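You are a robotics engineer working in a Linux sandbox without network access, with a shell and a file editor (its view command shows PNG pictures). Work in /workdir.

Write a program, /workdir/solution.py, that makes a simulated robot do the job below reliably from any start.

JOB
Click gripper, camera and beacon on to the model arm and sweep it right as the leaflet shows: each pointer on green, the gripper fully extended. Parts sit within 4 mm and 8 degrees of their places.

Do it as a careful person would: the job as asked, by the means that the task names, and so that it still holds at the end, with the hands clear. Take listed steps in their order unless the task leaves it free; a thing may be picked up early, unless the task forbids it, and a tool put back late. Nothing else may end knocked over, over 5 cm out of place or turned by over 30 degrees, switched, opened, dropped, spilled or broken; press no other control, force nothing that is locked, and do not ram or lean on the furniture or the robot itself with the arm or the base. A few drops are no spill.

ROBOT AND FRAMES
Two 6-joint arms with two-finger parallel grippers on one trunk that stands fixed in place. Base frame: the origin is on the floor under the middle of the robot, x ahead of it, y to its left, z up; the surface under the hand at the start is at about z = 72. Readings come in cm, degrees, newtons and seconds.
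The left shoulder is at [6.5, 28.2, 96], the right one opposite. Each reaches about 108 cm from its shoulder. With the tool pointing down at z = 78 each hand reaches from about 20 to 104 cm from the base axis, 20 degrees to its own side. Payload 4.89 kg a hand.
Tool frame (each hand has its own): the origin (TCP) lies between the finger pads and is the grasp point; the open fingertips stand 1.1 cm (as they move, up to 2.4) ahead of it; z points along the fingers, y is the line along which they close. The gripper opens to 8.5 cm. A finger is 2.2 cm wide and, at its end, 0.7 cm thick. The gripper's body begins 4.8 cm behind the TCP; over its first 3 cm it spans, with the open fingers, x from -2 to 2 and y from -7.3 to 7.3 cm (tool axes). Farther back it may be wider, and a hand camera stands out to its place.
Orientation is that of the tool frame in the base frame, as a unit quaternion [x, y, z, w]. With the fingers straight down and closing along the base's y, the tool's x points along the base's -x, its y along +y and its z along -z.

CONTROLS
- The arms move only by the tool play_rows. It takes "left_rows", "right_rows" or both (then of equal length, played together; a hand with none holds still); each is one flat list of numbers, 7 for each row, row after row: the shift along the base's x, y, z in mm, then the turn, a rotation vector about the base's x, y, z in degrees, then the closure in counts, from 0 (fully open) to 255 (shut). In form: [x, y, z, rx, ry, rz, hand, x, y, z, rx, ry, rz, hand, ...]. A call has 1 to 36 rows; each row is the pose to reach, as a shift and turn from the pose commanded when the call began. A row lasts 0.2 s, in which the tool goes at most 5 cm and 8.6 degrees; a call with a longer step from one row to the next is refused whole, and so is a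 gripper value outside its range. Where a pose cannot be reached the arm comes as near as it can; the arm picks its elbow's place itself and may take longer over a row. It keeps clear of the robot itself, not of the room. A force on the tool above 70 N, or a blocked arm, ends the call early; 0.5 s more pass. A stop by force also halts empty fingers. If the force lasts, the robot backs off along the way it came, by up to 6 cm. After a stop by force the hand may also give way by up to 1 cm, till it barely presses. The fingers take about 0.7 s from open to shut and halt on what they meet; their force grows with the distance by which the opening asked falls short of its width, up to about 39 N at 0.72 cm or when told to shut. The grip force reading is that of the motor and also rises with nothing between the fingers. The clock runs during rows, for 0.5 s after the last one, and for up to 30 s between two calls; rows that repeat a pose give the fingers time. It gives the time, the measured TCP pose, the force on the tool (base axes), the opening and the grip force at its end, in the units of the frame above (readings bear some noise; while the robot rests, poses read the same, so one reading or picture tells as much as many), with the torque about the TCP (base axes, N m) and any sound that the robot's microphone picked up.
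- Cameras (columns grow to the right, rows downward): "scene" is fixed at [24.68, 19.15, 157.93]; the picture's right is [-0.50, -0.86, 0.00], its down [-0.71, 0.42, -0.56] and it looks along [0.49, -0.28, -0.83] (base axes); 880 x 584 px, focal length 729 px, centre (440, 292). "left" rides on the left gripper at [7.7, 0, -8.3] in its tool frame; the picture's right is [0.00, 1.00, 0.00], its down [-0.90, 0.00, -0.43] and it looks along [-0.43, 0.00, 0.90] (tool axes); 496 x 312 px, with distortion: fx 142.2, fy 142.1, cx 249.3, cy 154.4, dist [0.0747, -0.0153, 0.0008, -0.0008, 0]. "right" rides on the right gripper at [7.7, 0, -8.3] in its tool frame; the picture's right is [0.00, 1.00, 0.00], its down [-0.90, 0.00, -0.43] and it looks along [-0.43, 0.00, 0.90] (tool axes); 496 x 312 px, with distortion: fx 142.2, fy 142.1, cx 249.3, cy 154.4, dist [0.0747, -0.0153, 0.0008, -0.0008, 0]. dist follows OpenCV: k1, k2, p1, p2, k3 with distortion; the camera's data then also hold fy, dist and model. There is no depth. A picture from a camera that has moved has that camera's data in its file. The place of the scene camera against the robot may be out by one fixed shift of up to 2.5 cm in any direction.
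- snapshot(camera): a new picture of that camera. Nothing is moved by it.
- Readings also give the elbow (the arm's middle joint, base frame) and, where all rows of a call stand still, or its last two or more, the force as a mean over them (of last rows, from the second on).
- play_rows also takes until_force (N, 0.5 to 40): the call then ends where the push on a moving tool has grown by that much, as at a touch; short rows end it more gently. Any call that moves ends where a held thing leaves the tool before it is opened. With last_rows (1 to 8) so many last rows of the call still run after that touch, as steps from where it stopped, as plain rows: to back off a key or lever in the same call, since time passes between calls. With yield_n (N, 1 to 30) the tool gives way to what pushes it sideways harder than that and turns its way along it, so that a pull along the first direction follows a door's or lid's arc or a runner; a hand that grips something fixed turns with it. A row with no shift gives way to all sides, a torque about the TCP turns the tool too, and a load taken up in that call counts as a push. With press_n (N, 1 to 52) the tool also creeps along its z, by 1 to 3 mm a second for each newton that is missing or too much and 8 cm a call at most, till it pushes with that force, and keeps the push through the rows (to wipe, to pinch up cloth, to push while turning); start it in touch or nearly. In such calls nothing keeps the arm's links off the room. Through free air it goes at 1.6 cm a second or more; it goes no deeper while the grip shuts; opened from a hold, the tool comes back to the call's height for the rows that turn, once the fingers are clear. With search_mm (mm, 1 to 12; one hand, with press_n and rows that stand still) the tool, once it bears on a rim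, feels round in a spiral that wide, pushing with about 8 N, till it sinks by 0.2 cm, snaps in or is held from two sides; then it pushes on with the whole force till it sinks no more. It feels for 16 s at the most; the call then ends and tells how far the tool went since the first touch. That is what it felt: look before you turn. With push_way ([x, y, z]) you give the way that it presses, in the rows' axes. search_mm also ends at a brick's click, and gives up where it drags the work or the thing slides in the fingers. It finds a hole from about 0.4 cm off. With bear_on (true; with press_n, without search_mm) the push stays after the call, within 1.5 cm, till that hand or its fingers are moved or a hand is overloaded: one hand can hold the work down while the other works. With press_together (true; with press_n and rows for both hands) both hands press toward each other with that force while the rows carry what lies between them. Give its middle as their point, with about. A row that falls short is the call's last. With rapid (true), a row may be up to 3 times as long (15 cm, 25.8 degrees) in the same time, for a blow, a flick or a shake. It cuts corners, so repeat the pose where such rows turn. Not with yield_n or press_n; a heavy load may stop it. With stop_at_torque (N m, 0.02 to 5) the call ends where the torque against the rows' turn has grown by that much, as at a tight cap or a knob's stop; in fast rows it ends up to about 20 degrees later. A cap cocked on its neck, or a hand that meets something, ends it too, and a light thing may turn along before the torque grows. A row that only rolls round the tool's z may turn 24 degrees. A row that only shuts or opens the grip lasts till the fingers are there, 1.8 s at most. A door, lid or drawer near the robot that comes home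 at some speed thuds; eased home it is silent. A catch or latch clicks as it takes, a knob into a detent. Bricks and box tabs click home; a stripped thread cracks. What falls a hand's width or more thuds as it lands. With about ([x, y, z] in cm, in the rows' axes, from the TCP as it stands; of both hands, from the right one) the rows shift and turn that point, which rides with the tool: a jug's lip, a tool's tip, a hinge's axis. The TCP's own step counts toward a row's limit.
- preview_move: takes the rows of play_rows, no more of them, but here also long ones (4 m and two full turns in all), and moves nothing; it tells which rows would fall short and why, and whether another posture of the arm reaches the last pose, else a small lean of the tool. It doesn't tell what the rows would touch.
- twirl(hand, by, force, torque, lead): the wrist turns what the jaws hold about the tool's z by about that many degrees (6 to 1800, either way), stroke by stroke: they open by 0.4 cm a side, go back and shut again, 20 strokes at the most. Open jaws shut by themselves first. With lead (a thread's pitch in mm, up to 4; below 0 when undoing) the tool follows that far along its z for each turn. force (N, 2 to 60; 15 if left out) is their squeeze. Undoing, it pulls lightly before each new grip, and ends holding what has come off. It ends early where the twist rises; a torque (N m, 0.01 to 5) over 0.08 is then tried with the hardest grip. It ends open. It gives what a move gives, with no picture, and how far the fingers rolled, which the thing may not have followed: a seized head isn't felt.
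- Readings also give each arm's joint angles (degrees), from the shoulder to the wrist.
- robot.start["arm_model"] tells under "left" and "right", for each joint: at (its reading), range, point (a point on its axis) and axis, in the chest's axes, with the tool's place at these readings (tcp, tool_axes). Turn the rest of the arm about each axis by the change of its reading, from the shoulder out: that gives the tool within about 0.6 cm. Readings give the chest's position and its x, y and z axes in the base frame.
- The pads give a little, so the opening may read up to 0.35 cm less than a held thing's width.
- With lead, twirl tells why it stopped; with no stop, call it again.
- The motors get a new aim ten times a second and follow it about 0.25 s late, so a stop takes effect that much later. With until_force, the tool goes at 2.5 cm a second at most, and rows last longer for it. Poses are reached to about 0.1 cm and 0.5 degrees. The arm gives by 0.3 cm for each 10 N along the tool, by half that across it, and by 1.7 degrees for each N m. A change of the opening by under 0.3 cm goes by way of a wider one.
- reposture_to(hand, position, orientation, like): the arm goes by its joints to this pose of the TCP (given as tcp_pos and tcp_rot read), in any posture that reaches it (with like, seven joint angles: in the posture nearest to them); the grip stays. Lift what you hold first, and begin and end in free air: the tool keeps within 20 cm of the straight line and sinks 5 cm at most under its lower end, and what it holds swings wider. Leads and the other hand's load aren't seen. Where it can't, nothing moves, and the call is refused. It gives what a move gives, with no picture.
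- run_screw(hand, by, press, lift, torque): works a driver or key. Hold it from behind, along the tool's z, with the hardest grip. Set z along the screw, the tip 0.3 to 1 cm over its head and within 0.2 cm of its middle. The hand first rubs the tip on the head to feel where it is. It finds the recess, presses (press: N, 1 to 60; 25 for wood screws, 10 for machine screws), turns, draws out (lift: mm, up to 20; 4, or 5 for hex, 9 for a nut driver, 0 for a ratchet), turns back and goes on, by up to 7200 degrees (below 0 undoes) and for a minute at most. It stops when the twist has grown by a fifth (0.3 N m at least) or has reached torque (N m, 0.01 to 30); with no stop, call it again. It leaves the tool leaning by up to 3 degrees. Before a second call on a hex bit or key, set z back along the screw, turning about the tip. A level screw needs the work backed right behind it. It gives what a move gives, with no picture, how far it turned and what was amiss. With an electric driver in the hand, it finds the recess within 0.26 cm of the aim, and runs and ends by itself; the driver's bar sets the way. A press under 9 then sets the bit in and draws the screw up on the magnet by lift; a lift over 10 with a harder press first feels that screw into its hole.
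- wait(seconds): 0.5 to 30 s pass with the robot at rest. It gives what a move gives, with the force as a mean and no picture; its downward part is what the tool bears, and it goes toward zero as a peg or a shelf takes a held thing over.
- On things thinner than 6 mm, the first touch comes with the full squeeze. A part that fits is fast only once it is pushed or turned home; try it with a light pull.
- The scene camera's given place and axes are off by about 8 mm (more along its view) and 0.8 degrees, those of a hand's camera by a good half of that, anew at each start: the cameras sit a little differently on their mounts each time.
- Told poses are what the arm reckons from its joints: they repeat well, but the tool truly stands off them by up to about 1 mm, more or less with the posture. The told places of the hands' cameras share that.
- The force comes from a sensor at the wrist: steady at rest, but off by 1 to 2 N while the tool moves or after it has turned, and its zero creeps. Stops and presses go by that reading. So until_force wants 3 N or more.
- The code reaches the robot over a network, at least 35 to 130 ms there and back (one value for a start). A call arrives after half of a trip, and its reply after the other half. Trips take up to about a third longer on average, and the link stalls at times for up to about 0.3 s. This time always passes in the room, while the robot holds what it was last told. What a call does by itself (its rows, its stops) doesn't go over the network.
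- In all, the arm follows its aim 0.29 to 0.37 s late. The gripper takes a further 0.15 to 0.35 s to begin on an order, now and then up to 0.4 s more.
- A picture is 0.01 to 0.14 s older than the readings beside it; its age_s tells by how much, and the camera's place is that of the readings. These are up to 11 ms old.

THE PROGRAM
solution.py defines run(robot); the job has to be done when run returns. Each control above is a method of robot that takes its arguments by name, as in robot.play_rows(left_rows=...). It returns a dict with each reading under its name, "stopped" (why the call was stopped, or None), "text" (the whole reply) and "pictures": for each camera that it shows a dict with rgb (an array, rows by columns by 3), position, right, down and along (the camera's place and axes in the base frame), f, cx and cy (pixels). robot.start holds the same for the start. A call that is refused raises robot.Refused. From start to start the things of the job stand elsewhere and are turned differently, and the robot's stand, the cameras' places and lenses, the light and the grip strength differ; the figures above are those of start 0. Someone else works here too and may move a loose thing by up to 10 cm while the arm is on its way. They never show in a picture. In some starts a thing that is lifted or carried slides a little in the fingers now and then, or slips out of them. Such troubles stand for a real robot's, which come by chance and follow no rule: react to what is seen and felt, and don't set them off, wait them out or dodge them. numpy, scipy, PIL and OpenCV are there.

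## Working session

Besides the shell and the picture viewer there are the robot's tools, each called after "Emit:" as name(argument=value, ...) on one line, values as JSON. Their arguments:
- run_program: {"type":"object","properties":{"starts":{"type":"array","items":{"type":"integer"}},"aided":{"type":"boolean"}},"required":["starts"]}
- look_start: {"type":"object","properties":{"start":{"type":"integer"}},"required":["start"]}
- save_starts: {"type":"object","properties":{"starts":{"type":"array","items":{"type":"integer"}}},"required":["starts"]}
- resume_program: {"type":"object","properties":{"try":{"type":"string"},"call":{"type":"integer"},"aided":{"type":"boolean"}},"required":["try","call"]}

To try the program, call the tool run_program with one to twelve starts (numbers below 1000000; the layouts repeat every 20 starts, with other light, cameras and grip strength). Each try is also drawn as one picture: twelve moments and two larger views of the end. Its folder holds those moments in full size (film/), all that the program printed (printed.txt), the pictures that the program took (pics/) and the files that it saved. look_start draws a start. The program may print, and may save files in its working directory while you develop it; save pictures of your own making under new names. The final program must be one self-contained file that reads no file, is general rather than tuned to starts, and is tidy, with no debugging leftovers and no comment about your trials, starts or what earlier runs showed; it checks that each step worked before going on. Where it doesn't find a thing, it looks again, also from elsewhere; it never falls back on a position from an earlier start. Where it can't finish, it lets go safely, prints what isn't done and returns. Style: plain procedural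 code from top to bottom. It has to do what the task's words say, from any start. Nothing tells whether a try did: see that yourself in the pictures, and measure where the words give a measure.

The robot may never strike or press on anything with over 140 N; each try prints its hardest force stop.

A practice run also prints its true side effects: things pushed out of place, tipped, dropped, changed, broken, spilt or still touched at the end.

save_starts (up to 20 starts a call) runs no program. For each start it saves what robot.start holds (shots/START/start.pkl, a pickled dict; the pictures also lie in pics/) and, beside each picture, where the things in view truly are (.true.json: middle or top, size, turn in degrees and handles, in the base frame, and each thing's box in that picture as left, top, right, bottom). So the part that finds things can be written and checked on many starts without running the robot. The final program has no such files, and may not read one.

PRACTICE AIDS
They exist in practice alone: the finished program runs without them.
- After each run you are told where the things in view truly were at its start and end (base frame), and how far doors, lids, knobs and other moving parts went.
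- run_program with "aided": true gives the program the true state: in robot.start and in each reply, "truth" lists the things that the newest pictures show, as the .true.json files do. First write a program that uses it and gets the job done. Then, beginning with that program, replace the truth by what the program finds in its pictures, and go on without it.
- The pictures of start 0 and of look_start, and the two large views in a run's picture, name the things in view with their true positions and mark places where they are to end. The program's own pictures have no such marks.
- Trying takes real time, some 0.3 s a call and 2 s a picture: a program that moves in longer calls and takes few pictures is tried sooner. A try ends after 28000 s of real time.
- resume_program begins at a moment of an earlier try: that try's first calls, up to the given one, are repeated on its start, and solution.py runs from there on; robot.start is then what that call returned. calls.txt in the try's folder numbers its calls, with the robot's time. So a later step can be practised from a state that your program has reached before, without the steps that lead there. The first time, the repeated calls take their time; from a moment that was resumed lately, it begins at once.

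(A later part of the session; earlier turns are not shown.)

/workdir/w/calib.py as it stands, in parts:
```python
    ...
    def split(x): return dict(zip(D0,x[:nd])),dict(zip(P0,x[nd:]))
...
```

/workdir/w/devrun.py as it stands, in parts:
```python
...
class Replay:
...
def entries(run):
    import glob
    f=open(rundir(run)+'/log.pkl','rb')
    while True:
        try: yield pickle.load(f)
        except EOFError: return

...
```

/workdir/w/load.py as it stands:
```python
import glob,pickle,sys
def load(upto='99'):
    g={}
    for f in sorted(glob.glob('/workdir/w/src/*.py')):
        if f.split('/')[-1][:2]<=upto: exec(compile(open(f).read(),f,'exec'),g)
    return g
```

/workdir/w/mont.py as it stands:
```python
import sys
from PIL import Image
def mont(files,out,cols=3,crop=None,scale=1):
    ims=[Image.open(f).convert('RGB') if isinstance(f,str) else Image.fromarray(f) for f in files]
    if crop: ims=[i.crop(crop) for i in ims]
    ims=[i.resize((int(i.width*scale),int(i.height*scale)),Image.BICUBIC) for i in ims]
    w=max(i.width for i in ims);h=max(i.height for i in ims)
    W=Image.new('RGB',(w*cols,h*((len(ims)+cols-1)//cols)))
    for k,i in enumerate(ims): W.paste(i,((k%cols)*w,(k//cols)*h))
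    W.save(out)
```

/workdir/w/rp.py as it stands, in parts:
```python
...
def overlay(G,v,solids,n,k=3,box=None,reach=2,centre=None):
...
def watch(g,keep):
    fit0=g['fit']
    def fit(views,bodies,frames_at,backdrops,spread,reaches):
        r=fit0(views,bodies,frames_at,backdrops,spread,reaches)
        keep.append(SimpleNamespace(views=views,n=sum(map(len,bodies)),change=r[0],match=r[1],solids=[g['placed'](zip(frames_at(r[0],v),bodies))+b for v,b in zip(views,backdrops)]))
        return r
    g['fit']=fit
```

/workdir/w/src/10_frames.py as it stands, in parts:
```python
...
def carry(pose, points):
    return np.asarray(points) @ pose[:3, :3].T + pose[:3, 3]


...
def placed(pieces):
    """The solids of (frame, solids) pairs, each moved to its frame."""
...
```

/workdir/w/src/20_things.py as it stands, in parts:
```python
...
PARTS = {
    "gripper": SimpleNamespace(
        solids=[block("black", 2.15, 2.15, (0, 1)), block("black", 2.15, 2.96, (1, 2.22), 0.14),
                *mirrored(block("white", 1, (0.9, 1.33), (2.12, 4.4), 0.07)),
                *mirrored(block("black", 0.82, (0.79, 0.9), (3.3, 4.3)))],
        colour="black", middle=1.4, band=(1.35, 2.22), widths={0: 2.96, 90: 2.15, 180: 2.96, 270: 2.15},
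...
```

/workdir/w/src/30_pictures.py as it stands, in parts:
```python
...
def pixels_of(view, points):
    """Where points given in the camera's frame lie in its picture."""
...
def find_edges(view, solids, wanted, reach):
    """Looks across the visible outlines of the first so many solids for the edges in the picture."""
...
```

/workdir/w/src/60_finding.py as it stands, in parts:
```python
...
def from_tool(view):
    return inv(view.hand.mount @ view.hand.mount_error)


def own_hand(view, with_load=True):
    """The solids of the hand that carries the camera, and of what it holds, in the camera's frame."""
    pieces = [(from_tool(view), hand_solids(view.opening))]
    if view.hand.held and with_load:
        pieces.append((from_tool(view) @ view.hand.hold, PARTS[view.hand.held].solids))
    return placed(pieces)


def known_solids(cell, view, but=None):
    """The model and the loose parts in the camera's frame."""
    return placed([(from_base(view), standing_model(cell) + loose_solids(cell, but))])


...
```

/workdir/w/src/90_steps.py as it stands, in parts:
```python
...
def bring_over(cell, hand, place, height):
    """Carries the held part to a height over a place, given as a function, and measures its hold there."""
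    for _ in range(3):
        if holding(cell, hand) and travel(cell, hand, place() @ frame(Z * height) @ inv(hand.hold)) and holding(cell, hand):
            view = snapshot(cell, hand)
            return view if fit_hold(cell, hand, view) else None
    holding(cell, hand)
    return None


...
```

Emit:
run_program(starts=[0,17,4,19], aided=true)

```text
start 0: the program ran to its end; ended at 596 s after 239 calls; force stops 0; side effects: none; picture: runs/016_start0/film.png
truly, at the start (base frame, cm): beacon middle [61.7, 14.3, 73.9], turned -30.0 degrees; model gripper middle [62.5, 3.1, 74.2], turned -49.0 degrees; model camera middle [77.6, 5.2, 73.9], turned 107.0 degrees; turret middle [72.5, -13.7, 81.0], turned to -45.0 degrees (shut -45.0, open 0.0); upper arm middle [77.8, -8.4, 82.5], turned to -90.0 degrees (shut -90.0, open 45.0); slide middle [85.2, -1.0, 86.9], slid to -0.0 (shut 0.0, open 3.0); forearm middle [84.0, -2.2, 82.5], turned to -0.0 degrees (shut 0.0, open 110.0); wrist middle [85.8, -0.4, 84.7], turned to 90.0 degrees (shut -30.0, open 90.0); parts block middle [74.6, 2.9, 72.6], turned -75.0 degrees; arm leaflet middle [96.9, 9.8, 85.3], turned -75.0 degrees
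truly, at the end (base frame, cm): beacon middle [61.7, 14.3, 73.9], turned -30.0 degrees; model gripper middle [85.2, -0.9, 89.5], turned -45.0 degrees; model camera middle [75.4, -4.4, 73.2], turned -9.0 degrees; turret middle [72.5, -13.7, 81.0], turned to -44.9 degrees (shut -45.0, open 0.0)
truly, parts that move: turret turns from -45 (shut) to 0 (open) degrees: -45 at the start, -45 to -44.9 on the way, -44.9 at the end; upper arm turns from -90 (shut) to 45 (open) degrees: -90 at the start, -90 to -90 on the way, -90 at the end; slide slides from 0 (shut) to 30 (open) mm: -0 at the start, -0 to -0 on the way, -0 at the end; forearm turns from 0 (shut) to 110 (open) degrees: -0 at the start, -0 to -0 on the way, -0 at the end; wrist turns from -30 (shut) to 90 (open) degrees: 90 at the start, 89.8 to 90 on the way, 89.8 at the end
[13] survey [100.17  12.45  85.79]
[27] mount left True 0.7 [0.05 0.24 1.  ] db[-0.01  0.   -0.03] yaw0.1 j[-45.   0.  -0.  90.  -0.] dj[-0.06 -0.17 -0.3   1.06  0.16]
[33] locate gripper d[-0.06  0.05 -0.  ] dyaw-0 tilt1/0
[39]   there True 0.38 d[-0.03 -0.02 -0.02] dyaw0 tilt1/0
[41] pick gripper True left w 2.96 2.99 tilt8
   [50] None snap
[50] push True left [ 0.03  0.01 -0.09] Fz [0.3, 0.1, 1.0, 4.2] F [-0.3  0.   4.2]
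[64] locate camera d[-0.02  0.04 -0.06] dyaw-2 tilt1/0
[80] mount right True 0.74 [ 0.05 -0.03  0.7 ] db[ 0.11 -0.07  0.05] yaw0.3 j[-44.9   0.   -0.   89.8  -0. ] dj[-0.12 -0.02  0.48 -0.47 -0.  ]
[86]   there True 0.43 d[ 0.15  0.06 -0.03] dyaw-0 tilt1/0
[88] pick camera True right w 2.17 2.21 tilt12
[92]   hold False [0. 0. 0.] 0.0 d[0.2  0.15 0.04] dyaw0 tilt0/1
[99] set_down [56.   -2.   72.06]
[105] locate camera d[ 0.15 -0.05  0.02] dyaw-1 tilt0/0
[113] pick camera True right w 2.17 2.21 tilt12
[117]   hold False [0. 0. 0.] 0.0 d[-0.03 -0.01  0.17] dyaw0 tilt0/0
   [121] stopped in row 13 (right hand): the force on the tool changed by as mu None
[123] set_down [56.   -2.   72.06]
[130] locate camera d[0.13 0.   0.05] dyaw-1 tilt1/0
[137] pick camera True right w 2.17 2.24 tilt12
[141]   hold False [0. 0. 0.] 0.0 d[ 0.03 -0.01  0.13] dyaw-0 tilt0/0
   [145] stopped in row 13 (right hand): the force on the tool changed by as mu None
[147] set_down [56.   -2.   72.06]
[154] locate camera d[ 0.12 -0.09  0.06] dyaw-1 tilt0/0
[161] pick camera True right w 2.17 2.21 tilt12
   [162] stopped in row 16 (right hand): the held thing left the tool; the comm thud
[162]   travel failed right [87.31  1.14 91.72] [83.07  2.52 95.12]
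[177]   not at [83.06  2.51 72.06]
[190] survey [101.42  11.39  85.78]
[197]   not at [75.2  -4.8  72.13]
[210] survey [101.48  11.05  85.83]
[217]   not at [75.2  -4.8  72.18]
[230] survey [101.48  11.04  85.79]
[237]   not at [75.2  -4.8  72.14]
Stopped: the camera is nowhere to be seen
[239] end db[ 0.08 -0.16  0.14] yaw0.1 j[-44.9   0.   -0.   89.8  -0. ] dj[-0.07 -0.26  0.22 -0.71  0.01] ['gripper'] cpu 57
Not done: the camera is not clicked on; the beacon is not clicked on; the turret is not set; the elbow is not set; the wrist is not set; the shoulder is not set; the slide is not set

start 17: the program ran to its end; ended at 325 s after 120 calls; force stops 0; side effects: none; picture: runs/016_start17/film.png
truly, at the start (base frame, cm): beacon middle [70.7, 15.9, 73.1], turned -42.0 degrees; model gripper middle [73.4, -1.2, 74.2], turned -118.0 degrees; model camera middle [74.6, 3.7, 73.9], turned 99.0 degrees; turret middle [72.5, -13.7, 81.0], turned to -45.0 degrees (shut -45.0, open 0.0); upper arm middle [77.8, -8.4, 82.5], turned to -90.0 degrees (shut -90.0, open 45.0); parts block middle [64.2, 8.1, 72.6], turned -91.0 degrees; slide middle [85.2, -1.0, 86.9], slid to -0.0 (shut 0.0, open 3.0); forearm middle [84.0, -2.2, 82.5], turned to -0.0 degrees (shut 0.0, open 110.0); wrist middle [85.8, -0.4, 84.7], turned to 90.0 degrees (shut -30.0, open 90.0)
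truly, at the end (base frame, cm): beacon middle [70.7, 15.9, 73.1], turned -42.0 degrees; model gripper middle [85.2, -0.9, 89.5], turned -45.0 degrees; model camera middle [85.2, -0.8, 73.0], turned -108.0 degrees; turret middle [72.5, -13.7, 81.0], turned to -44.8 degrees (shut -45.0, open 0.0)
truly, parts that move: turret turns from -45 (shut) to 0 (open) degrees: -45 at the start, -45 to -44.8 on the way, -44.8 at the end; upper arm turns from -90 (shut) to 45 (open) degrees: -90 at the start, -90 to -90 on the way, -90 at the end; slide slides from 0 (shut) to 30 (open) mm: -0 at the start, -0 to -0 on the way, -0 at the end; forearm turns from 0 (shut) to 110 (open) degrees: -0 at the start, -0 to -0 on the way, -0 at the end; wrist turns from -30 (shut) to 90 (open) degrees: 90 at the start, 90 to 90 on the way, 90 at the end
[13] survey [100.96  18.48  85.29]
[27] mount left True 0.77 [0.25 0.46 0.14] db[-0.05 -0.05  0.02] yaw-0.1 j[-45.   0.  -0.  90.  -0.] dj[-0.02 -0.2   0.25  0.23  0.05]
[34] locate gripper d[-0.03 -0.05  0.  ] dyaw0 tilt0/0
[41] pick gripper True left w 2.96 2.99 tilt25
   [50] None snap
[50] push True left [ 0.    0.03 -0.11] Fz [-0.7, -0.4, -0.0, 3.0] F [0.9 1.2 3. ]
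[65] locate camera d[-0.04 -0.07 -0.02] dyaw-1 tilt1/0
[72] pick camera True left w 2.17 2.21 tilt16
[77]   hold False [0. 0. 0.] 0.0 d[ 0.02  0.   -0.04] dyaw1 tilt0/1
[84] set_down [56. -0. 72.]
[91] locate camera d[-0.03 -0.08 -0.02] dyaw-1 tilt0/0
[98] pick camera True left w 2.17 2.21 tilt16
[102]   hold True [ 0.29  0.   -0.04] 13.3 d[-0.13 -0.12  0.06] dyaw-0 tilt13/0
   [104] stopped in row 11 (left hand): the held thing left the tool; the comma thud
[104]   travel failed left [56.   -0.94 79.67] [68.99 -2.3  96.09]
[104] set_down [56. -0. 72.]
[118] locate camera d[-0.04 -0.1   0.02] dyaw0 tilt90/90
Stopped: no hand can take the camera to its seat
[120] end db[-0.04 -0.03  0.  ] yaw0.1 j[-44.8   0.   -0.   90.   -0. ] dj[-0.35 -0.16  0.34 -0.23  0.02] ['gripper'] cpu 170
Not done: the camera is not clicked on; the beacon is not clicked on; the turret is not set; the elbow is not set; the wrist is not set; the shoulder is not set; the slide is not set

start 4: the program ran to its end; ended at 406 s after 157 calls; force stops 0; side effects: none; picture: runs/016_start4/film.png
truly, at the start (base frame, cm): beacon middle [70.3, 19.6, 74.1], turned -115.0 degrees; model gripper middle [68.7, -0.7, 74.2], turned 49.0 degrees; model camera middle [75.0, 7.4, 73.9], turned -88.0 degrees; turret middle [72.5, -13.7, 81.0], turned to -45.0 degrees (shut -45.0, open 0.0); parts block middle [69.0, 16.9, 72.6], turned -115.0 degrees; upper arm middle [77.8, -8.4, 82.5], turned to -90.0 degrees (shut -90.0, open 45.0); slide middle [85.2, -1.0, 86.9], slid to -0.0 (shut 0.0, open 3.0); wrist middle [85.8, -0.4, 84.7], turned to 90.0 degrees (shut -30.0, open 90.0); forearm middle [84.0, -2.2, 82.5], turned to -0.0 degrees (shut 0.0, open 110.0)
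truly, at the end (base frame, cm): beacon middle [70.3, 19.6, 74.1], turned -115.0 degrees; model gripper middle [85.2, -1.0, 89.5], turned -45.0 degrees; model camera middle [77.9, 6.1, 73.1], turned -23.0 degrees; turret middle [72.5, -13.7, 81.0], turned to -44.9 degrees (shut -45.0, open 0.0)
truly, parts that move: turret turns from -45 (shut) to 0 (open) degrees: -45 at the start, -45 to -44.9 on the way, -44.9 at the end; upper arm turns from -90 (shut) to 45 (open) degrees: -90 at the start, -90 to -90 on the way, -90 at the end; slide slides from 0 (shut) to 30 (open) mm: -0 at the start, -0 to -0 on the way, -0 at the end; wrist turns from -30 (shut) to 90 (open) degrees: 90 at the start, 90 to 90 on the way, 90 at the end; forearm turns from 0 (shut) to 110 (open) degrees: -0 at the start, -0 to -0 on the way, -0 at the end
[13] survey [102.52  12.71  85.64]
[27] mount left True 0.81 [ 0.   -0.03  0.11] db[-0.02 -0.02 -0.06] yaw-0.1 j[-45.   0.  -0.  90.  -0.] dj[-0.01 -0.18  0.28 -0.15  0.03]
[33] locate gripper d[-0.05 -0.04 -0.04] dyaw0 tilt0/0
[40] pick gripper True left w 2.96 3.01 tilt8
[45]   hold True [0.11 0.   0.13] 0.4 d[-0.07 -0.05  0.02] dyaw-0 tilt0/0
   [50] None snap
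[50] push True left [-0.05 -0.04  0.07] Fz [-0.0, -0.3, 2.1, 5.8] F [-1.2 -0.4  5.8]
[64] locate camera d[-0.02 -0.02 -0.06] dyaw0 tilt0/0
[71] pick camera True left w 2.17 2.2 tilt16
[75]   hold False [0. 0. 0.] 0.0 d[-0.01 -0.04 -0.09] dyaw-0 tilt0/0
[79]   hold True [-0.06  0.    0.29] -4.4 d[-0.06 -0.01 -0.07] dyaw0 tilt5/4
[82] set_down [60.   -0.   71.98]
[88] locate camera d[ 0.02 -0.05 -0.06] dyaw0 tilt0/0
[95]   there True 0.42 d[-0.   -0.03 -0.06] dyaw-0 tilt0/0
[97] pick camera True left w 2.17 2.2 tilt16
[103]   hold False [0. 0. 0.] 0.0 d[-0.05 -0.09 -0.07] dyaw0 tilt0/0
[111] set_down [60.   -0.   71.98]
[117] locate camera d[-0.06 -0.03 -0.08] dyaw-0 tilt0/0
[133] mount right True 0.75 [ 0.01 -0.14  0.75] db[-0.08  0.11  0.06] yaw0.2 j[-44.9   0.   -0.   90.   -0. ] dj[-0.05 -0.02  0.04  0.52  0.05]
[140] pick camera True right w 2.17 2.2 tilt12
   [141] stopped in row 21 (right hand): the held thing left the tool; the comm None
[141]   travel failed right [87.09  1.19 91.99] [81.42  3.37 95.01]
[155] locate camera d[-0.16  0.09  0.09] dyaw-15 tilt91/90
Stopped: no hand can take the camera to its seat
[157] end db[-0.08  0.11  0.06] yaw0.2 j[-44.9   0.   -0.   90.   -0. ] dj[-0.05 -0.02  0.04  0.52  0.05] ['gripper'] cpu 36
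Not done: the camera is not clicked on; the beacon is not clicked on; the turret is not set; the elbow is not set; the wrist is not set; the shoulder is not set; the slide is not set

start 19: the program ran to its end; ended at 157 s after 71 calls; force stops 0; side effects: none; picture: runs/016_start19/film.png
truly, at the start (base frame, cm): beacon middle [80.9, 14.3, 73.9], turned 143.0 degrees; model gripper middle [59.3, -16.8, 74.2], turned 69.0 degrees; model camera middle [77.8, -4.8, 73.9], turned 165.0 degrees; turret middle [77.5, -23.7, 81.0], turned to -45.0 degrees (shut -45.0, open 0.0); parts block middle [73.5, 2.3, 72.6], turned -90.0 degrees; upper arm middle [82.8, -18.4, 82.5], turned to -90.0 degrees (shut -90.0, open 45.0)
truly, at the end (base frame, cm): beacon middle [80.9, 14.3, 73.9], turned 143.0 degrees; model gripper middle [90.2, -11.0, 89.6], turned 132.0 degrees; model camera middle [77.8, -4.8, 73.9], turned 165.0 degrees; parts block middle [73.5, 2.3, 72.6], turned -90.0 degrees; forearm middle [89.0, -12.2, 82.5], turned to -0.0 degrees (shut 0.0, open 110.0); wrist middle [90.8, -10.4, 84.7], turned to 90.0 degrees (shut -30.0, open 90.0); upper arm middle [82.8, -18.4, 82.5], turned to -90.0 degrees (shut -90.0, open 45.0); slide middle [90.2, -11.0, 86.9], slid to -0.0 (shut 0.0, open 3.0); turret middle [77.5, -23.7, 81.0], turned to -45.0 degrees (shut -45.0, open 0.0); arm leaflet middle [102.2, -0.8, 85.3], turned -102.0 degrees
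truly, parts that move: turret turns from -45 (shut) to 0 (open) degrees: -45 at the start, -45 to -45 on the way, -45 at the end; upper arm turns from -90 (shut) to 45 (open) degrees: -90 at the start, -90 to -90 on the way, -90 at the end; slide slides from 0 (shut) to 30 (open) mm: -0 at the start, -0 to -0 on the way, -0 at the end; wrist turns from -30 (shut) to 90 (open) degrees: 90 at the start, 90 to 90 on the way, 90 at the end; forearm turns from 0 (shut) to 110 (open) degrees: -0 at the start, -0 to -0 on the way, -0 at the end
[13] survey [107.05  -1.07  85.92]
[29] mount left True 0.81 [-0.17 -0.15  0.53] db[ 0.03 -0.01 -0.07] yaw0.3 j[-45.   0.  -0.  90.  -0.] dj[-0.02 -0.16  0.17  0.11  0.06]
[36] locate gripper d[ 0.03  0.05 -0.05] dyaw2 tilt1/0
[43] pick gripper True left w 2.96 3.04 tilt35
[45]   hold True [ 0.27  0.   -0.09] 11.5 d[ 0.18 -0.14 -0.16] dyaw1 tilt11/0
[56] push True left [-0.05  0.11 -0.03] Fz [2.1, 3.4, 1.4, 1.8, 4.1, 4.8, 6.5, 8.0] F [-3.3  2.1  8. ]
[71] locate camera d[ 0.    0.03 -0.04] dyaw0 tilt1/0
[71]   travel failed left [ 44.  36. 106.] [75.82 -2.   80.58]
Stopped: the left hand finds no way back
Stopped: the left hand finds no way back
Not done: the camera is not clicked on; the beacon is not clicked on; the turret is not set; the elbow is not set; the wrist is not set; the shoulder is not set; the slide is not set
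```

```bash
cd /workdir/w; cat > holds.py <<'E'
from rp import *
import sys,io,contextlib
ims=[]
for a in sys.argv[1:]:
    run=tuple(map(int,a.split(',')))
    g=load('99'); G=SimpleNamespace(**g); f0=g['fit_hold']; rp=Replay(run[:2],run[2] if len(run)>2 else 10**9)
    keep=[]; watch(g,keep)
    def fh(cell,hand,v):
        h0=hand.hold; keep.clear(); r=f0(cell,hand,v)
        if hand.held=='camera' or run[1]==19:
            S=G.placed([(G.from_tool(v)@hand.hold,G.PARTS[hand.held].solids)])
            c=G.pixels_of(v,G.carry(G.from_tool(v)@hand.hold,G.Z*1.9))
            e=G.find_edges(v,S+G.own_hand(v,False)+G.known_solids(cell,v),len(S),2)
            print(run,rp.n,r,np.array([k.match for k in keep]),0 if e is None else len(e.weight))
            im=overlay(G,v,S+G.own_hand(v,False)+G.known_solids(cell,v),len(S),k=4,box=80,centre=c); im=np.ascontiguousarray(im)
            cv2.putText(im,f'{run[1]}:{rp.n} {r}',(3,15),0,.5,(255,0,0)); ims.append(im)
        return r
    g['fit_hold']=fh
    try: g['run'](rp)
    except End as e: print(e)
while len(ims)%4: ims.append(ims[0]*0)
cv2.imwrite('o.png',np.vstack([np.hstack(ims[i:i+4]) for i in range(0,len(ims),4)])[...,::-1])
E
python holds.py 16,0,145 16,17,103 16,4,110 16,19,50
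```

```text
   [50] None snap
(16, 0, 145) 90 True [0.39 0.39 0.33 0.31 0.39 0.34 0.35 0.11 0.13 0.14] 59
(16, 0, 145) 92 False [0.12 0.12 0.04 0.07 0.08 0.   0.   0.   0.   0.  ] 15
(16, 0, 145) 96 True [0.39 0.39 0.36 0.44 0.39 0.32 0.42 0.42 0.2  0.3 ] 75
(16, 0, 145) 115 True [0.33 0.36 0.31 0.31 0.37 0.33 0.34 0.35 0.17 0.36] 55
(16, 0, 145) 117 False [0.1  0.1  0.13 0.08 0.   0.   0.   0.   0.   0.  ] 8
(16, 0, 145) 120 True [0.44 0.47 0.45 0.46 0.47 0.46 0.43 0.44 0.22 0.47] 75
   [121] stopped in row 13 (right hand): the force on the tool changed by as mu None
(16, 0, 145) 139 True [0.34 0.36 0.32 0.32 0.36 0.32 0.34 0.11 0.11 0.13] 60
(16, 0, 145) 141 False [0.1  0.1  0.14 0.04 0.   0.   0.   0.   0.   0.  ] 10
(16, 0, 145) 144 True [0.52 0.53 0.53 0.52 0.52 0.46 0.51 0.52 0.18 0.48] 89
   [145] stopped in row 13 (right hand): the force on the tool changed by as mu None
diverged at 146: play_rows vs play_rows
   [50] None snap
(16, 17, 103) 75 True [0.4  0.41 0.39 0.38 0.4  0.41 0.38 0.18 0.19 0.18] 51
(16, 17, 103) 77 False [0.15 0.15 0.11 0.17 0.04 0.11 0.15 0.   0.   0.  ] 13
(16, 17, 103) 81 True [0.51 0.52 0.48 0.51 0.52 0.52 0.48 0.49 0.32 0.5 ] 73
(16, 17, 103) 102 True [0.17 0.21 0.2  0.25 0.11 0.21 0.27 0.09 0.02 0.27] 55
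diverged at 104: play_rows vs play_rows
   [50] None snap
(16, 4, 110) 73 True [0.48 0.46 0.45 0.46 0.48 0.47 0.44 0.23 0.24 0.29] 53
(16, 4, 110) 75 False [0.13 0.14 0.11 0.09 0.   0.   0.   0.   0.   0.  ] 10
(16, 4, 110) 79 True [0.43 0.51 0.5  0.51 0.52 0.5  0.5  0.51 0.5  0.46] 71
(16, 4, 110) 101 True [0.29 0.16 0.16 0.22 0.15 0.15 0.25 0.02 0.02 0.24] 53
(16, 4, 110) 103 False [0.24 0.24 0.09 0.21 0.23 0.   0.22 0.25 0.02 0.26] 54
(16, 4, 110) 108 True [0.39 0.39 0.3  0.41 0.41 0.34 0.38 0.38 0.14 0.33] 58
diverged at 111: play_rows vs play_rows
(16, 19, 50) 45 True [0.59 0.63 0.56 0.65 0.63 0.58 0.64 0.11 0.13 0.2 ] 42
(16, 19, 50) 47 True [0.63 0.61 0.59 0.47 0.64 0.61 0.47 0.22 0.13 0.47] 42
diverged at 51: play_rows vs play_rows
```

View /workdir/w/o.png

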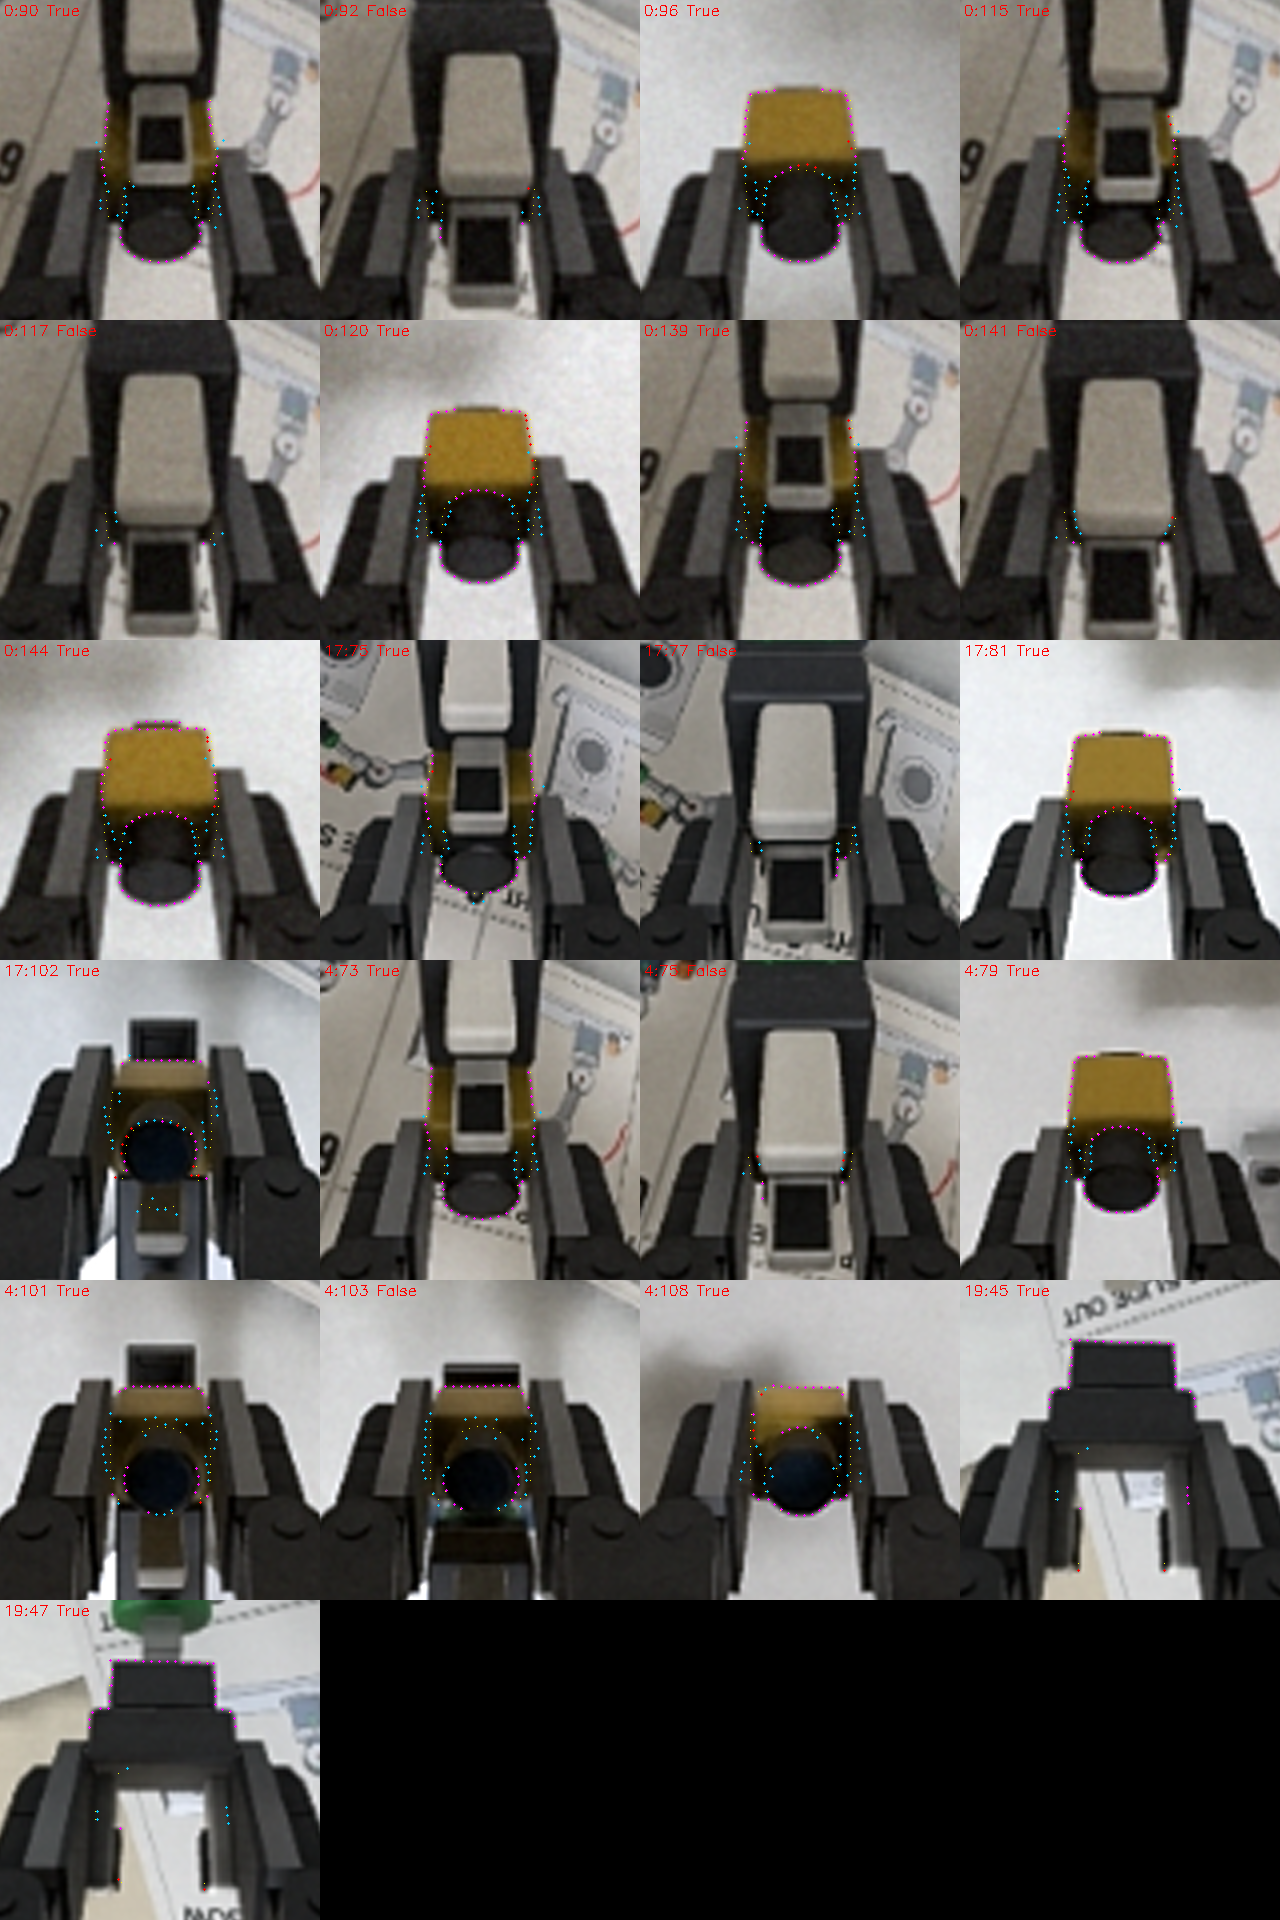

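```bash
cd /workdir/w; cat > slips.py <<'E'
import sys,numpy as np
from devrun import entries
from scipy.spatial.transform import Rotation as R
np.set_printoptions(precision=2,suppress=True,linewidth=220)
for a in sys.argv[1:]:
    run=tuple(map(int,a.split(','))); print(run)
    for i,(n,k,r) in enumerate(entries(run)):
        side='left' if 'left_rows' in k else 'right'
        if n!='play_rows' or k[side+'_rows'][-1]!=255: continue
        p=np.array(r[side+'_tcp_pos']); M=R.from_quat(r[side+'_tcp_rot']).as_matrix()
        T=[t for t in r.get('truth') or [] if t['name'] in('beacon','model camera','model gripper')]
        if not T: continue
        t=min(T,key=lambda t:np.linalg.norm(p-t['centre']))
        if np.linalg.norm(p-t['centre'])>5 and not r['stopped']: continue
        print(' ',i,side[0],t['name'][-7:],len(k[side+'_rows'])//7,'t%.0f'%r['t'],'in tool',(t['centre']-p)@M,'tilt',t['tilt'],'down',-M[2],'op',r[side+'_opening'],r[side+'_finger_force'],(r['stopped'] or '')[:200])
E
python slips.py 16,0 16,17 16,4 16,19 13,1
```

```text
(16, 0)
(16, 17)
(16, 4)
(16, 19)
(13, 1)
```

```bash
cd /workdir/w; sed -i "s/\[-1\]!=255/[-1]<250/" slips.py; python slips.py 16,0 16,17 16,4 16,19 13,1
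```

```text
(16, 0)
  40 l gripper 4 t93 in tool [-0.05 -0.02  1.64] tilt 0 down [ 0.14 -0.01  0.99] op 2.99 38.6 
  41 l gripper 9 t96 in tool [-0.07  0.01  1.65] tilt 0 down [ 0.14 -0.01  0.99] op 2.99 38.4 
  42 l gripper 22 t101 in tool [-0.01 -0.01  1.68] tilt 0 down [ 0.14 -0.01  0.99] op 2.99 38.2 
  44 l gripper 7 t103 in tool [0.01 0.03 1.61] tilt 0 down [0.14 0.   0.99] op 2.99 39.1 
  46 l gripper 2 t105 in tool [0.   0.03 1.62] tilt 0 down [0.14 0.   0.99] op 2.99 39.3 
  47 l gripper 5 t106 in tool [-0.    0.03  1.6 ] tilt 0 down [0.14 0.   0.99] op 2.99 39.4 
  48 l gripper 4 t108 in tool [0.02 0.04 1.65] tilt 0 down [0.14 0.   0.99] op 2.99 38.6 
  49 l gripper 4 t110 in tool [-0.01  0.05  1.67] tilt 0 down [0.14 0.   0.99] op 2.99 38.4 
  50 l gripper 4 t111 in tool [0.03 0.02 1.64] tilt 0 down [ 0.14 -0.    0.99] op 2.99 38.3 
  87 r  camera 4 t212 in tool [0.68 0.04 2.32] tilt 0 down [ 0.2  -0.01  0.98] op 2.21 38.6 
  88 r  camera 9 t215 in tool [ 0.64 -0.05  2.28] tilt 0 down [ 0.2  -0.01  0.98] op 2.21 38.2 
  89 r  camera 23 t221 in tool [ 0.66 -0.    2.31] tilt 1 down [0.21 0.   0.98] op 2.21 38.5 
  91 r  camera 7 t223 in tool [0.74 0.03 2.34] tilt 1 down [0.21 0.   0.98] op 2.21 38.9 
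  93 r  camera 5 t225 in tool [0.71 0.03 2.26] tilt 1 down [0.21 0.   0.98] op 2.21 38.8 
  94 r  camera 26 t231 in tool [ 0.6  -0.04  2.31] tilt 7 down [0.09 0.04 1.  ] op 2.21 39.2 
  95 r  camera 10 t234 in tool [ 0.63 -0.11  2.3 ] tilt 1 down [ 0.21 -0.    0.98] op 2.21 38.7 
  97 r  camera 14 t238 in tool [ 0.62 -0.11  2.31] tilt 1 down [ 0.21 -0.    0.98] op 2.21 38.8 
  112 r  camera 4 t270 in tool [0.29 0.06 2.  ] tilt 0 down [0.21 0.   0.98] op 2.21 38.2 
  113 r  camera 9 t272 in tool [0.3  0.05 1.98] tilt 0 down [0.21 0.   0.98] op 2.21 38.8 
  114 r  camera 26 t278 in tool [0.41 0.05 2.26] tilt 0 down [0.21 0.   0.98] op 2.21 38.9 
  116 r  camera 6 t280 in tool [ 0.4  -0.01  2.29] tilt 0 down [0.21 0.   0.98] op 2.21 38.7 
  118 r  camera 6 t282 in tool [ 0.42 -0.    2.34] tilt 0 down [0.21 0.   0.98] op 2.21 38.5 
  119 r  camera 26 t289 in tool [0.32 0.05 2.33] tilt 0 down [ 0.21 -0.    0.98] op 2.21 38.9 
  121 r  camera 13 t292 in tool [0.31 0.07 2.28] tilt 1 down [0.19 0.   0.98] op 2.21 38.6 stopped in row 13 (right hand): the force on the tool changed by as much as was asked; the commanded pose now lies on the row's line, as far along as the tool got
  136 r  camera 4 t326 in tool [0.39 0.01 2.01] tilt 0 down [0.22 0.   0.98] op 2.24 38.5 
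  137 r  camera 9 t329 in tool [0.4  0.08 2.02] tilt 0 down [0.22 0.   0.98] op 2.24 39.1 
  138 r  camera 26 t335 in tool [ 0.38 -0.03  2.06] tilt 1 down [0.21 0.   0.98] op 2.21 38.6 
  140 r  camera 7 t337 in tool [0.37 0.03 2.06] tilt 0 down [0.22 0.   0.98] op 2.21 39.1 
  142 r  camera 6 t339 in tool [0.37 0.03 2.05] tilt 0 down [0.22 0.   0.98] op 2.21 39.0 
  143 r  camera 26 t345 in tool [0.34 0.09 2.01] tilt 1 down [ 0.21 -0.    0.98] op 2.21 39.0 
  145 r  camera 13 t349 in tool [0.36 0.07 1.99] tilt 1 down [ 0.21 -0.    0.98] op 2.21 39.0 stopped in row 13 (right hand): the force on the tool changed by as much as was asked; the commanded pose now lies on the row's line, as far along as the tool got
  160 r  camera 4 t383 in tool [0.29 0.02 2.04] tilt 0 down [0.21 0.   0.98] op 2.21 39.1 
  161 r  camera 9 t386 in tool [0.28 0.09 2.01] tilt 0 down [0.21 0.   0.98] op 2.21 39.3 
  162 r gripper 26 t389 in tool [ 2.97 -3.57  5.12] tilt 0 down [ 0.2  -0.    0.98] op 0.0 29.0 stopped in row 16 (right hand): the held thing left the tool; the commanded pose is now the measured one
(16, 17)
  40 l gripper 4 t97 in tool [ 0.29 -0.02  1.8 ] tilt 0 down [ 0.43 -0.01  0.91] op 2.99 31.9 
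  41 l gripper 9 t100 in tool [0.28 0.02 1.79] tilt 0 down [ 0.43 -0.01  0.91] op 2.99 32.3 
  42 l gripper 26 t106 in tool [0.25 0.02 1.83] tilt 0 down [ 0.42 -0.01  0.91] op 2.99 31.8 
  44 l gripper 7 t108 in tool [0.23 0.05 1.85] tilt 1 down [0.43 0.   0.9 ] op 2.99 31.8 
  46 l gripper 3 t110 in tool [ 0.26 -0.02  1.84] tilt 1 down [0.44 0.   0.9 ] op 2.99 31.8 
  47 l gripper 4 t111 in tool [0.22 0.05 1.84] tilt 1 down [0.44 0.   0.9 ] op 2.99 31.9 
  48 l gripper 4 t113 in tool [0.22 0.02 1.81] tilt 1 down [0.44 0.   0.9 ] op 2.99 31.6 
  49 l gripper 4 t114 in tool [0.21 0.02 1.8 ] tilt 1 down [0.44 0.   0.9 ] op 2.99 31.5 
  50 l gripper 4 t116 in tool [0.27 0.07 1.79] tilt 0 down [0.44 0.   0.9 ] op 2.99 31.7 
  71 l  camera 4 t165 in tool [0.76 0.09 2.32] tilt 0 down [0.27 0.   0.96] op 2.21 31.8 
  72 l  camera 9 t168 in tool [ 0.78 -0.01  2.3 ] tilt 0 down [0.27 0.   0.96] op 2.21 31.4 
  73 l  camera 26 t174 in tool [ 0.72 -0.    2.35] tilt 1 down [ 0.27 -0.    0.96] op 2.21 31.7 
  74 l  camera 2 t175 in tool [0.77 0.01 2.3 ] tilt 1 down [ 0.27 -0.    0.96] op 2.21 31.6 
  76 l  camera 7 t177 in tool [0.76 0.01 2.3 ] tilt 1 down [ 0.27 -0.    0.96] op 2.21 31.9 
  78 l  camera 6 t180 in tool [0.75 0.07 2.3 ] tilt 1 down [ 0.27 -0.    0.96] op 2.21 32.0 
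  79 l  camera 26 t186 in tool [0.83 0.04 2.33] tilt 6 down [0.18 0.06 0.98] op 2.21 31.6 
  80 l  camera 18 t190 in tool [0.79 0.01 2.31] tilt 0 down [ 0.27 -0.    0.96] op 2.21 32.1 
  82 l  camera 13 t194 in tool [0.84 0.07 2.33] tilt 0 down [ 0.27 -0.    0.96] op 2.21 31.8 
  97 l  camera 4 t228 in tool [-0.97  0.02  2.29] tilt 0 down [-0.27  0.    0.96] op 2.21 32.0 
  98 l  camera 9 t231 in tool [-0.92 -0.03  2.3 ] tilt 0 down [-0.27  0.    0.96] op 2.21 31.9 
  99 l  camera 26 t237 in tool [-1.    0.01  2.32] tilt 18 down [0.02 0.14 0.99] op 2.21 32.0 
  100 l  camera 26 t243 in tool [-0.94  0.01  2.29] tilt 7 down [-0.22 -0.1   0.97] op 2.21 32.1 
  101 l  camera 10 t246 in tool [-0.9   0.01  2.32] tilt 0 down [-0.28 -0.    0.96] op 2.21 31.9 
  103 l  camera 26 t253 in tool [-0.95  0.01  2.47] tilt 18 down [ 0.07 -0.11  0.99] op 2.21 31.8 
  104 l gripper 26 t255 in tool [-15.17  -4.4    7.66] tilt 0 down [0.07 0.   1.  ] op 0.0 23.8 stopped in row 11 (left hand): the held thing left the tool; the commanded pose is now the measured one
(16, 4)
  39 l gripper 4 t91 in tool [-0.05  0.03  1.59] tilt 0 down [ 0.14 -0.    0.99] op 3.01 27.8 
  40 l gripper 9 t93 in tool [-0.07  0.01  1.52] tilt 0 down [ 0.14 -0.    0.99] op 3.01 28.1 
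  41 l gripper 26 t100 in tool [-0.01  0.11  1.61] tilt 0 down [0.14 0.   0.99] op 3.01 27.8 
  42 l gripper 4 t101 in tool [-0.02  0.07  1.56] tilt 0 down [0.14 0.   0.99] op 3.01 27.4 
  44 l gripper 7 t104 in tool [-0.01  0.08  1.8 ] tilt 0 down [0.14 0.   0.99] op 3.01 28.2 
  46 l gripper 2 t105 in tool [-0.    0.08  1.81] tilt 0 down [0.14 0.   0.99] op 3.01 28.3 
  47 l gripper 4 t107 in tool [-0.01  0.1   1.78] tilt 0 down [0.14 0.   0.99] op 3.01 28.2 
  48 l gripper 4 t108 in tool [0.06 0.04 1.83] tilt 0 down [0.14 0.   0.99] op 3.01 27.6 
  49 l gripper 4 t110 in tool [0.07 0.02 1.8 ] tilt 0 down [0.14 0.   0.99] op 3.01 28.1 
  50 l gripper 3 t111 in tool [0.   0.01 1.81] tilt 0 down [0.14 0.   0.99] op 3.01 28.0 
  70 l  camera 4 t159 in tool [0.8  0.   2.26] tilt 0 down [ 0.27 -0.01  0.96] op 2.2 27.7 
  71 l  camera 9 t162 in tool [0.79 0.   2.19] tilt 0 down [ 0.27 -0.01  0.96] op 2.2 28.0 
  72 l  camera 26 t168 in tool [0.71 0.03 2.22] tilt 0 down [ 0.28 -0.    0.96] op 2.2 27.9 
  74 l  camera 7 t170 in tool [0.73 0.02 2.25] tilt 0 down [ 0.28 -0.    0.96] op 2.2 28.1 
  76 l  camera 6 t172 in tool [0.78 0.04 2.42] tilt 3 down [ 0.28 -0.    0.96] op 2.2 28.4 
  77 l  camera 26 t179 in tool [ 0.87 -0.01  2.34] tilt 4 down [0.18 0.05 0.98] op 2.2 27.4 
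  78 l  camera 20 t184 in tool [0.87 0.06 2.51] tilt 4 down [ 0.28 -0.    0.96] op 2.2 27.7 
  80 l  camera 13 t187 in tool [0.88 0.02 2.52] tilt 0 down [0.2  0.   0.98] op 2.2 27.2 
  96 l  camera 4 t228 in tool [-0.83  0.02  2.26] tilt 0 down [-0.27 -0.    0.96] op 2.2 27.6 
  97 l  camera 9 t231 in tool [-0.85 -0.02  2.31] tilt 0 down [-0.27 -0.    0.96] op 2.2 27.2 
  98 l  camera 26 t237 in tool [-0.8   0.07  2.27] tilt 19 down [0.02 0.14 0.99] op 2.2 28.0 
  99 l  camera 26 t243 in tool [-0.71 -0.06  2.2 ] tilt 6 down [-0.21 -0.09  0.97] op 2.2 28.0 
  100 l  camera 10 t246 in tool [-0.74 -0.09  2.24] tilt 0 down [-0.28  0.    0.96] op 2.2 27.9 
  102 l  camera 7 t248 in tool [-0.7  -0.02  2.29] tilt 0 down [-0.28  0.    0.96] op 2.2 27.7 
  104 l  camera 6 t250 in tool [-0.7  -0.03  2.21] tilt 0 down [-0.28  0.    0.96] op 2.2 27.7 
  105 l  camera 26 t257 in tool [-0.74  0.05  2.27] tilt 22 down [ 0.1  -0.02  0.99] op 2.2 28.0 
  106 l  camera 26 t263 in tool [-0.79 -0.03  2.29] tilt 0 down [-0.28 -0.    0.96] op 2.2 27.4 
  107 l  camera 12 t266 in tool [-0.75  0.01  2.24] tilt 0 down [-0.28 -0.    0.96] op 2.2 27.6 
  109 l  camera 13 t270 in tool [-0.78 -0.1   2.26] tilt 0 down [-0.28 -0.    0.96] op 2.2 28.0 
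  139 r  camera 4 t350 in tool [0.5  0.04 2.29] tilt 0 down [ 0.2  -0.    0.98] op 2.2 27.7 
  140 r  camera 9 t353 in tool [ 0.49 -0.04  2.25] tilt 0 down [ 0.2  -0.    0.98] op 2.2 28.0 
  141 r gripper 26 t358 in tool [-3.21 -4.65  5.64] tilt 0 down [ 0.09 -0.04  1.  ] op 0.0 21.0 stopped in row 21 (right hand): the held thing left the tool; the commanded pose is now the measured one
(16, 19)
  42 l gripper 4 t98 in tool [ 0.22 -0.03  1.9 ] tilt 0 down [0.57 0.01 0.82] op 3.04 39.6 
  43 l gripper 9 t100 in tool [ 0.19 -0.    1.85] tilt 0 down [0.57 0.01 0.82] op 3.04 39.5 
  44 l gripper 21 t105 in tool [ 0.25 -0.03  1.89] tilt 0 down [ 0.57 -0.    0.82] op 3.01 39.6 
  46 l gripper 11 t109 in tool [0.27 0.06 1.89] tilt 12 down [ 0.72 -0.    0.69] op 3.01 39.7 
  48 l gripper 3 t110 in tool [0.26 0.06 1.87] tilt 12 down [ 0.72 -0.    0.69] op 3.01 39.3 
  49 l gripper 5 t112 in tool [ 0.26 -0.02  1.82] tilt 12 down [ 0.72 -0.    0.69] op 3.01 39.5 
  50 l gripper 3 t113 in tool [0.24 0.   1.9 ] tilt 11 down [ 0.72 -0.    0.69] op 3.01 40.0 
  51 l gripper 3 t115 in tool [ 0.29 -0.01  1.88] tilt 11 down [ 0.72 -0.    0.69] op 3.01 39.7 
  52 l gripper 4 t116 in tool [0.25 0.02 1.88] tilt 11 down [ 0.72 -0.    0.69] op 3.01 39.5 
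  53 l gripper 3 t118 in tool [0.26 0.05 1.9 ] tilt 12 down [ 0.72 -0.    0.69] op 3.01 40.5 
  54 l gripper 2 t119 in tool [0.26 0.07 1.89] tilt 12 down [ 0.72 -0.    0.69] op 3.01 39.7 
  55 l gripper 2 t120 in tool [0.25 0.07 1.88] tilt 12 down [ 0.72 -0.    0.69] op 3.01 39.5 
  56 l gripper 2 t121 in tool [0.25 0.04 1.87] tilt 11 down [ 0.72 -0.    0.69] op 3.01 39.8 
(13, 1)
  40 l gripper 4 t92 in tool [ 0.07 -0.12  1.48] tilt 0 down [0. 0. 1.] op 3.0 34.1 
  41 l gripper 9 t95 in tool [ 0.11 -0.07  1.43] tilt 0 down [0. 0. 1.] op 3.0 33.7 
  42 l gripper 22 t100 in tool [0.02 0.01 1.44] tilt 1 down [ 0. -0.  1.] op 3.0 34.2 
  44 l gripper 7 t102 in tool [ 0.07 -0.06  1.52] tilt 1 down [ 0.01 -0.    1.  ] op 3.0 33.4 
  46 l gripper 3 t104 in tool [ 0.08 -0.04  1.51] tilt 1 down [ 0.02 -0.    1.  ] op 3.0 34.1 
  47 l gripper 4 t105 in tool [ 0.06 -0.04  1.45] tilt 1 down [ 0.02 -0.    1.  ] op 3.0 33.8 
  48 l gripper 4 t107 in tool [ 0.07 -0.03  1.48] tilt 1 down [ 0.02 -0.    1.  ] op 3.0 34.3 
  49 l gripper 5 t108 in tool [ 0.06 -0.02  1.48] tilt 1 down [ 0.02 -0.    1.  ] op 3.0 33.3 
  50 l gripper 3 t110 in tool [ 0.07 -0.02  1.47] tilt 1 down [0.01 0.   1.  ] op 3.0 33.6 
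  71 l  camera 4 t156 in tool [ 0.43 -0.07  1.94] tilt 0 down [-0.14  0.    0.99] op 2.2 33.5 
  72 l  camera 9 t158 in tool [ 0.43 -0.07  1.88] tilt 0 down [-0.14  0.    0.99] op 2.2 33.3 
  73 l  camera 13 t162 in tool [ 0.41 -0.06  1.9 ] tilt 0 down [-0.13  0.    0.99] op 2.2 34.0 
  75 l  camera 6 t164 in tool [ 0.44 -0.06  1.89] tilt 0 down [-0.13  0.    0.99] op 2.2 33.3 
  77 l  camera 3 t165 in tool [ 0.45 -0.06  1.91] tilt 0 down [-0.14 -0.01  0.99] op 2.2 33.6 
  78 l  camera 4 t167 in tool [ 0.47 -0.07  1.89] tilt 0 down [-0.14 -0.01  0.99] op 2.2 34.0 
  79 l  camera 5 t168 in tool [ 0.43 -0.05  1.93] tilt 0 down [-0.14 -0.01  0.99] op 2.2 33.5 
  80 l  camera 4 t170 in tool [ 0.46 -0.07  1.92] tilt 0 down [-0.14 -0.    0.99] op 2.2 34.2 
  101 l beacon 4 t221 in tool [-0.05 -0.05  2.28] tilt 0 down [ 0.15 -0.    0.99] op 2.13 33.8 
  102 l beacon 9 t223 in tool [-0.02 -0.03  2.2 ] tilt 0 down [ 0.15 -0.    0.99] op 2.13 33.6 
  103 l beacon 16 t227 in tool [ 0.01 -0.08  2.29] tilt 1 down [0.14 0.   0.99] op 2.13 33.5 
  105 l beacon 7 t229 in tool [ 0.03 -0.11  2.24] tilt 1 down [0.14 0.   0.99] op 2.13 33.9 
  107 l beacon 3 t231 in tool [ 0.03 -0.11  2.24] tilt 1 down [0.14 0.   0.99] op 2.13 34.7 
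  108 l beacon 5 t232 in tool [-0.02 -0.07  2.24] tilt 1 down [0.14 0.   0.99] op 2.13 34.2 
  109 l beacon 3 t234 in tool [ 0.01 -0.08  2.27] tilt 1 down [0.14 0.01 0.99] op 2.13 34.0 
  110 l beacon 4 t235 in tool [ 0.02 -0.07  2.28] tilt 1 down [0.14 0.01 0.99] op 2.13 33.8 
  111 l beacon 4 t237 in tool [ 0.03 -0.05  2.29] tilt 1 down [0.14 0.   0.99] op 2.13 34.1 
```

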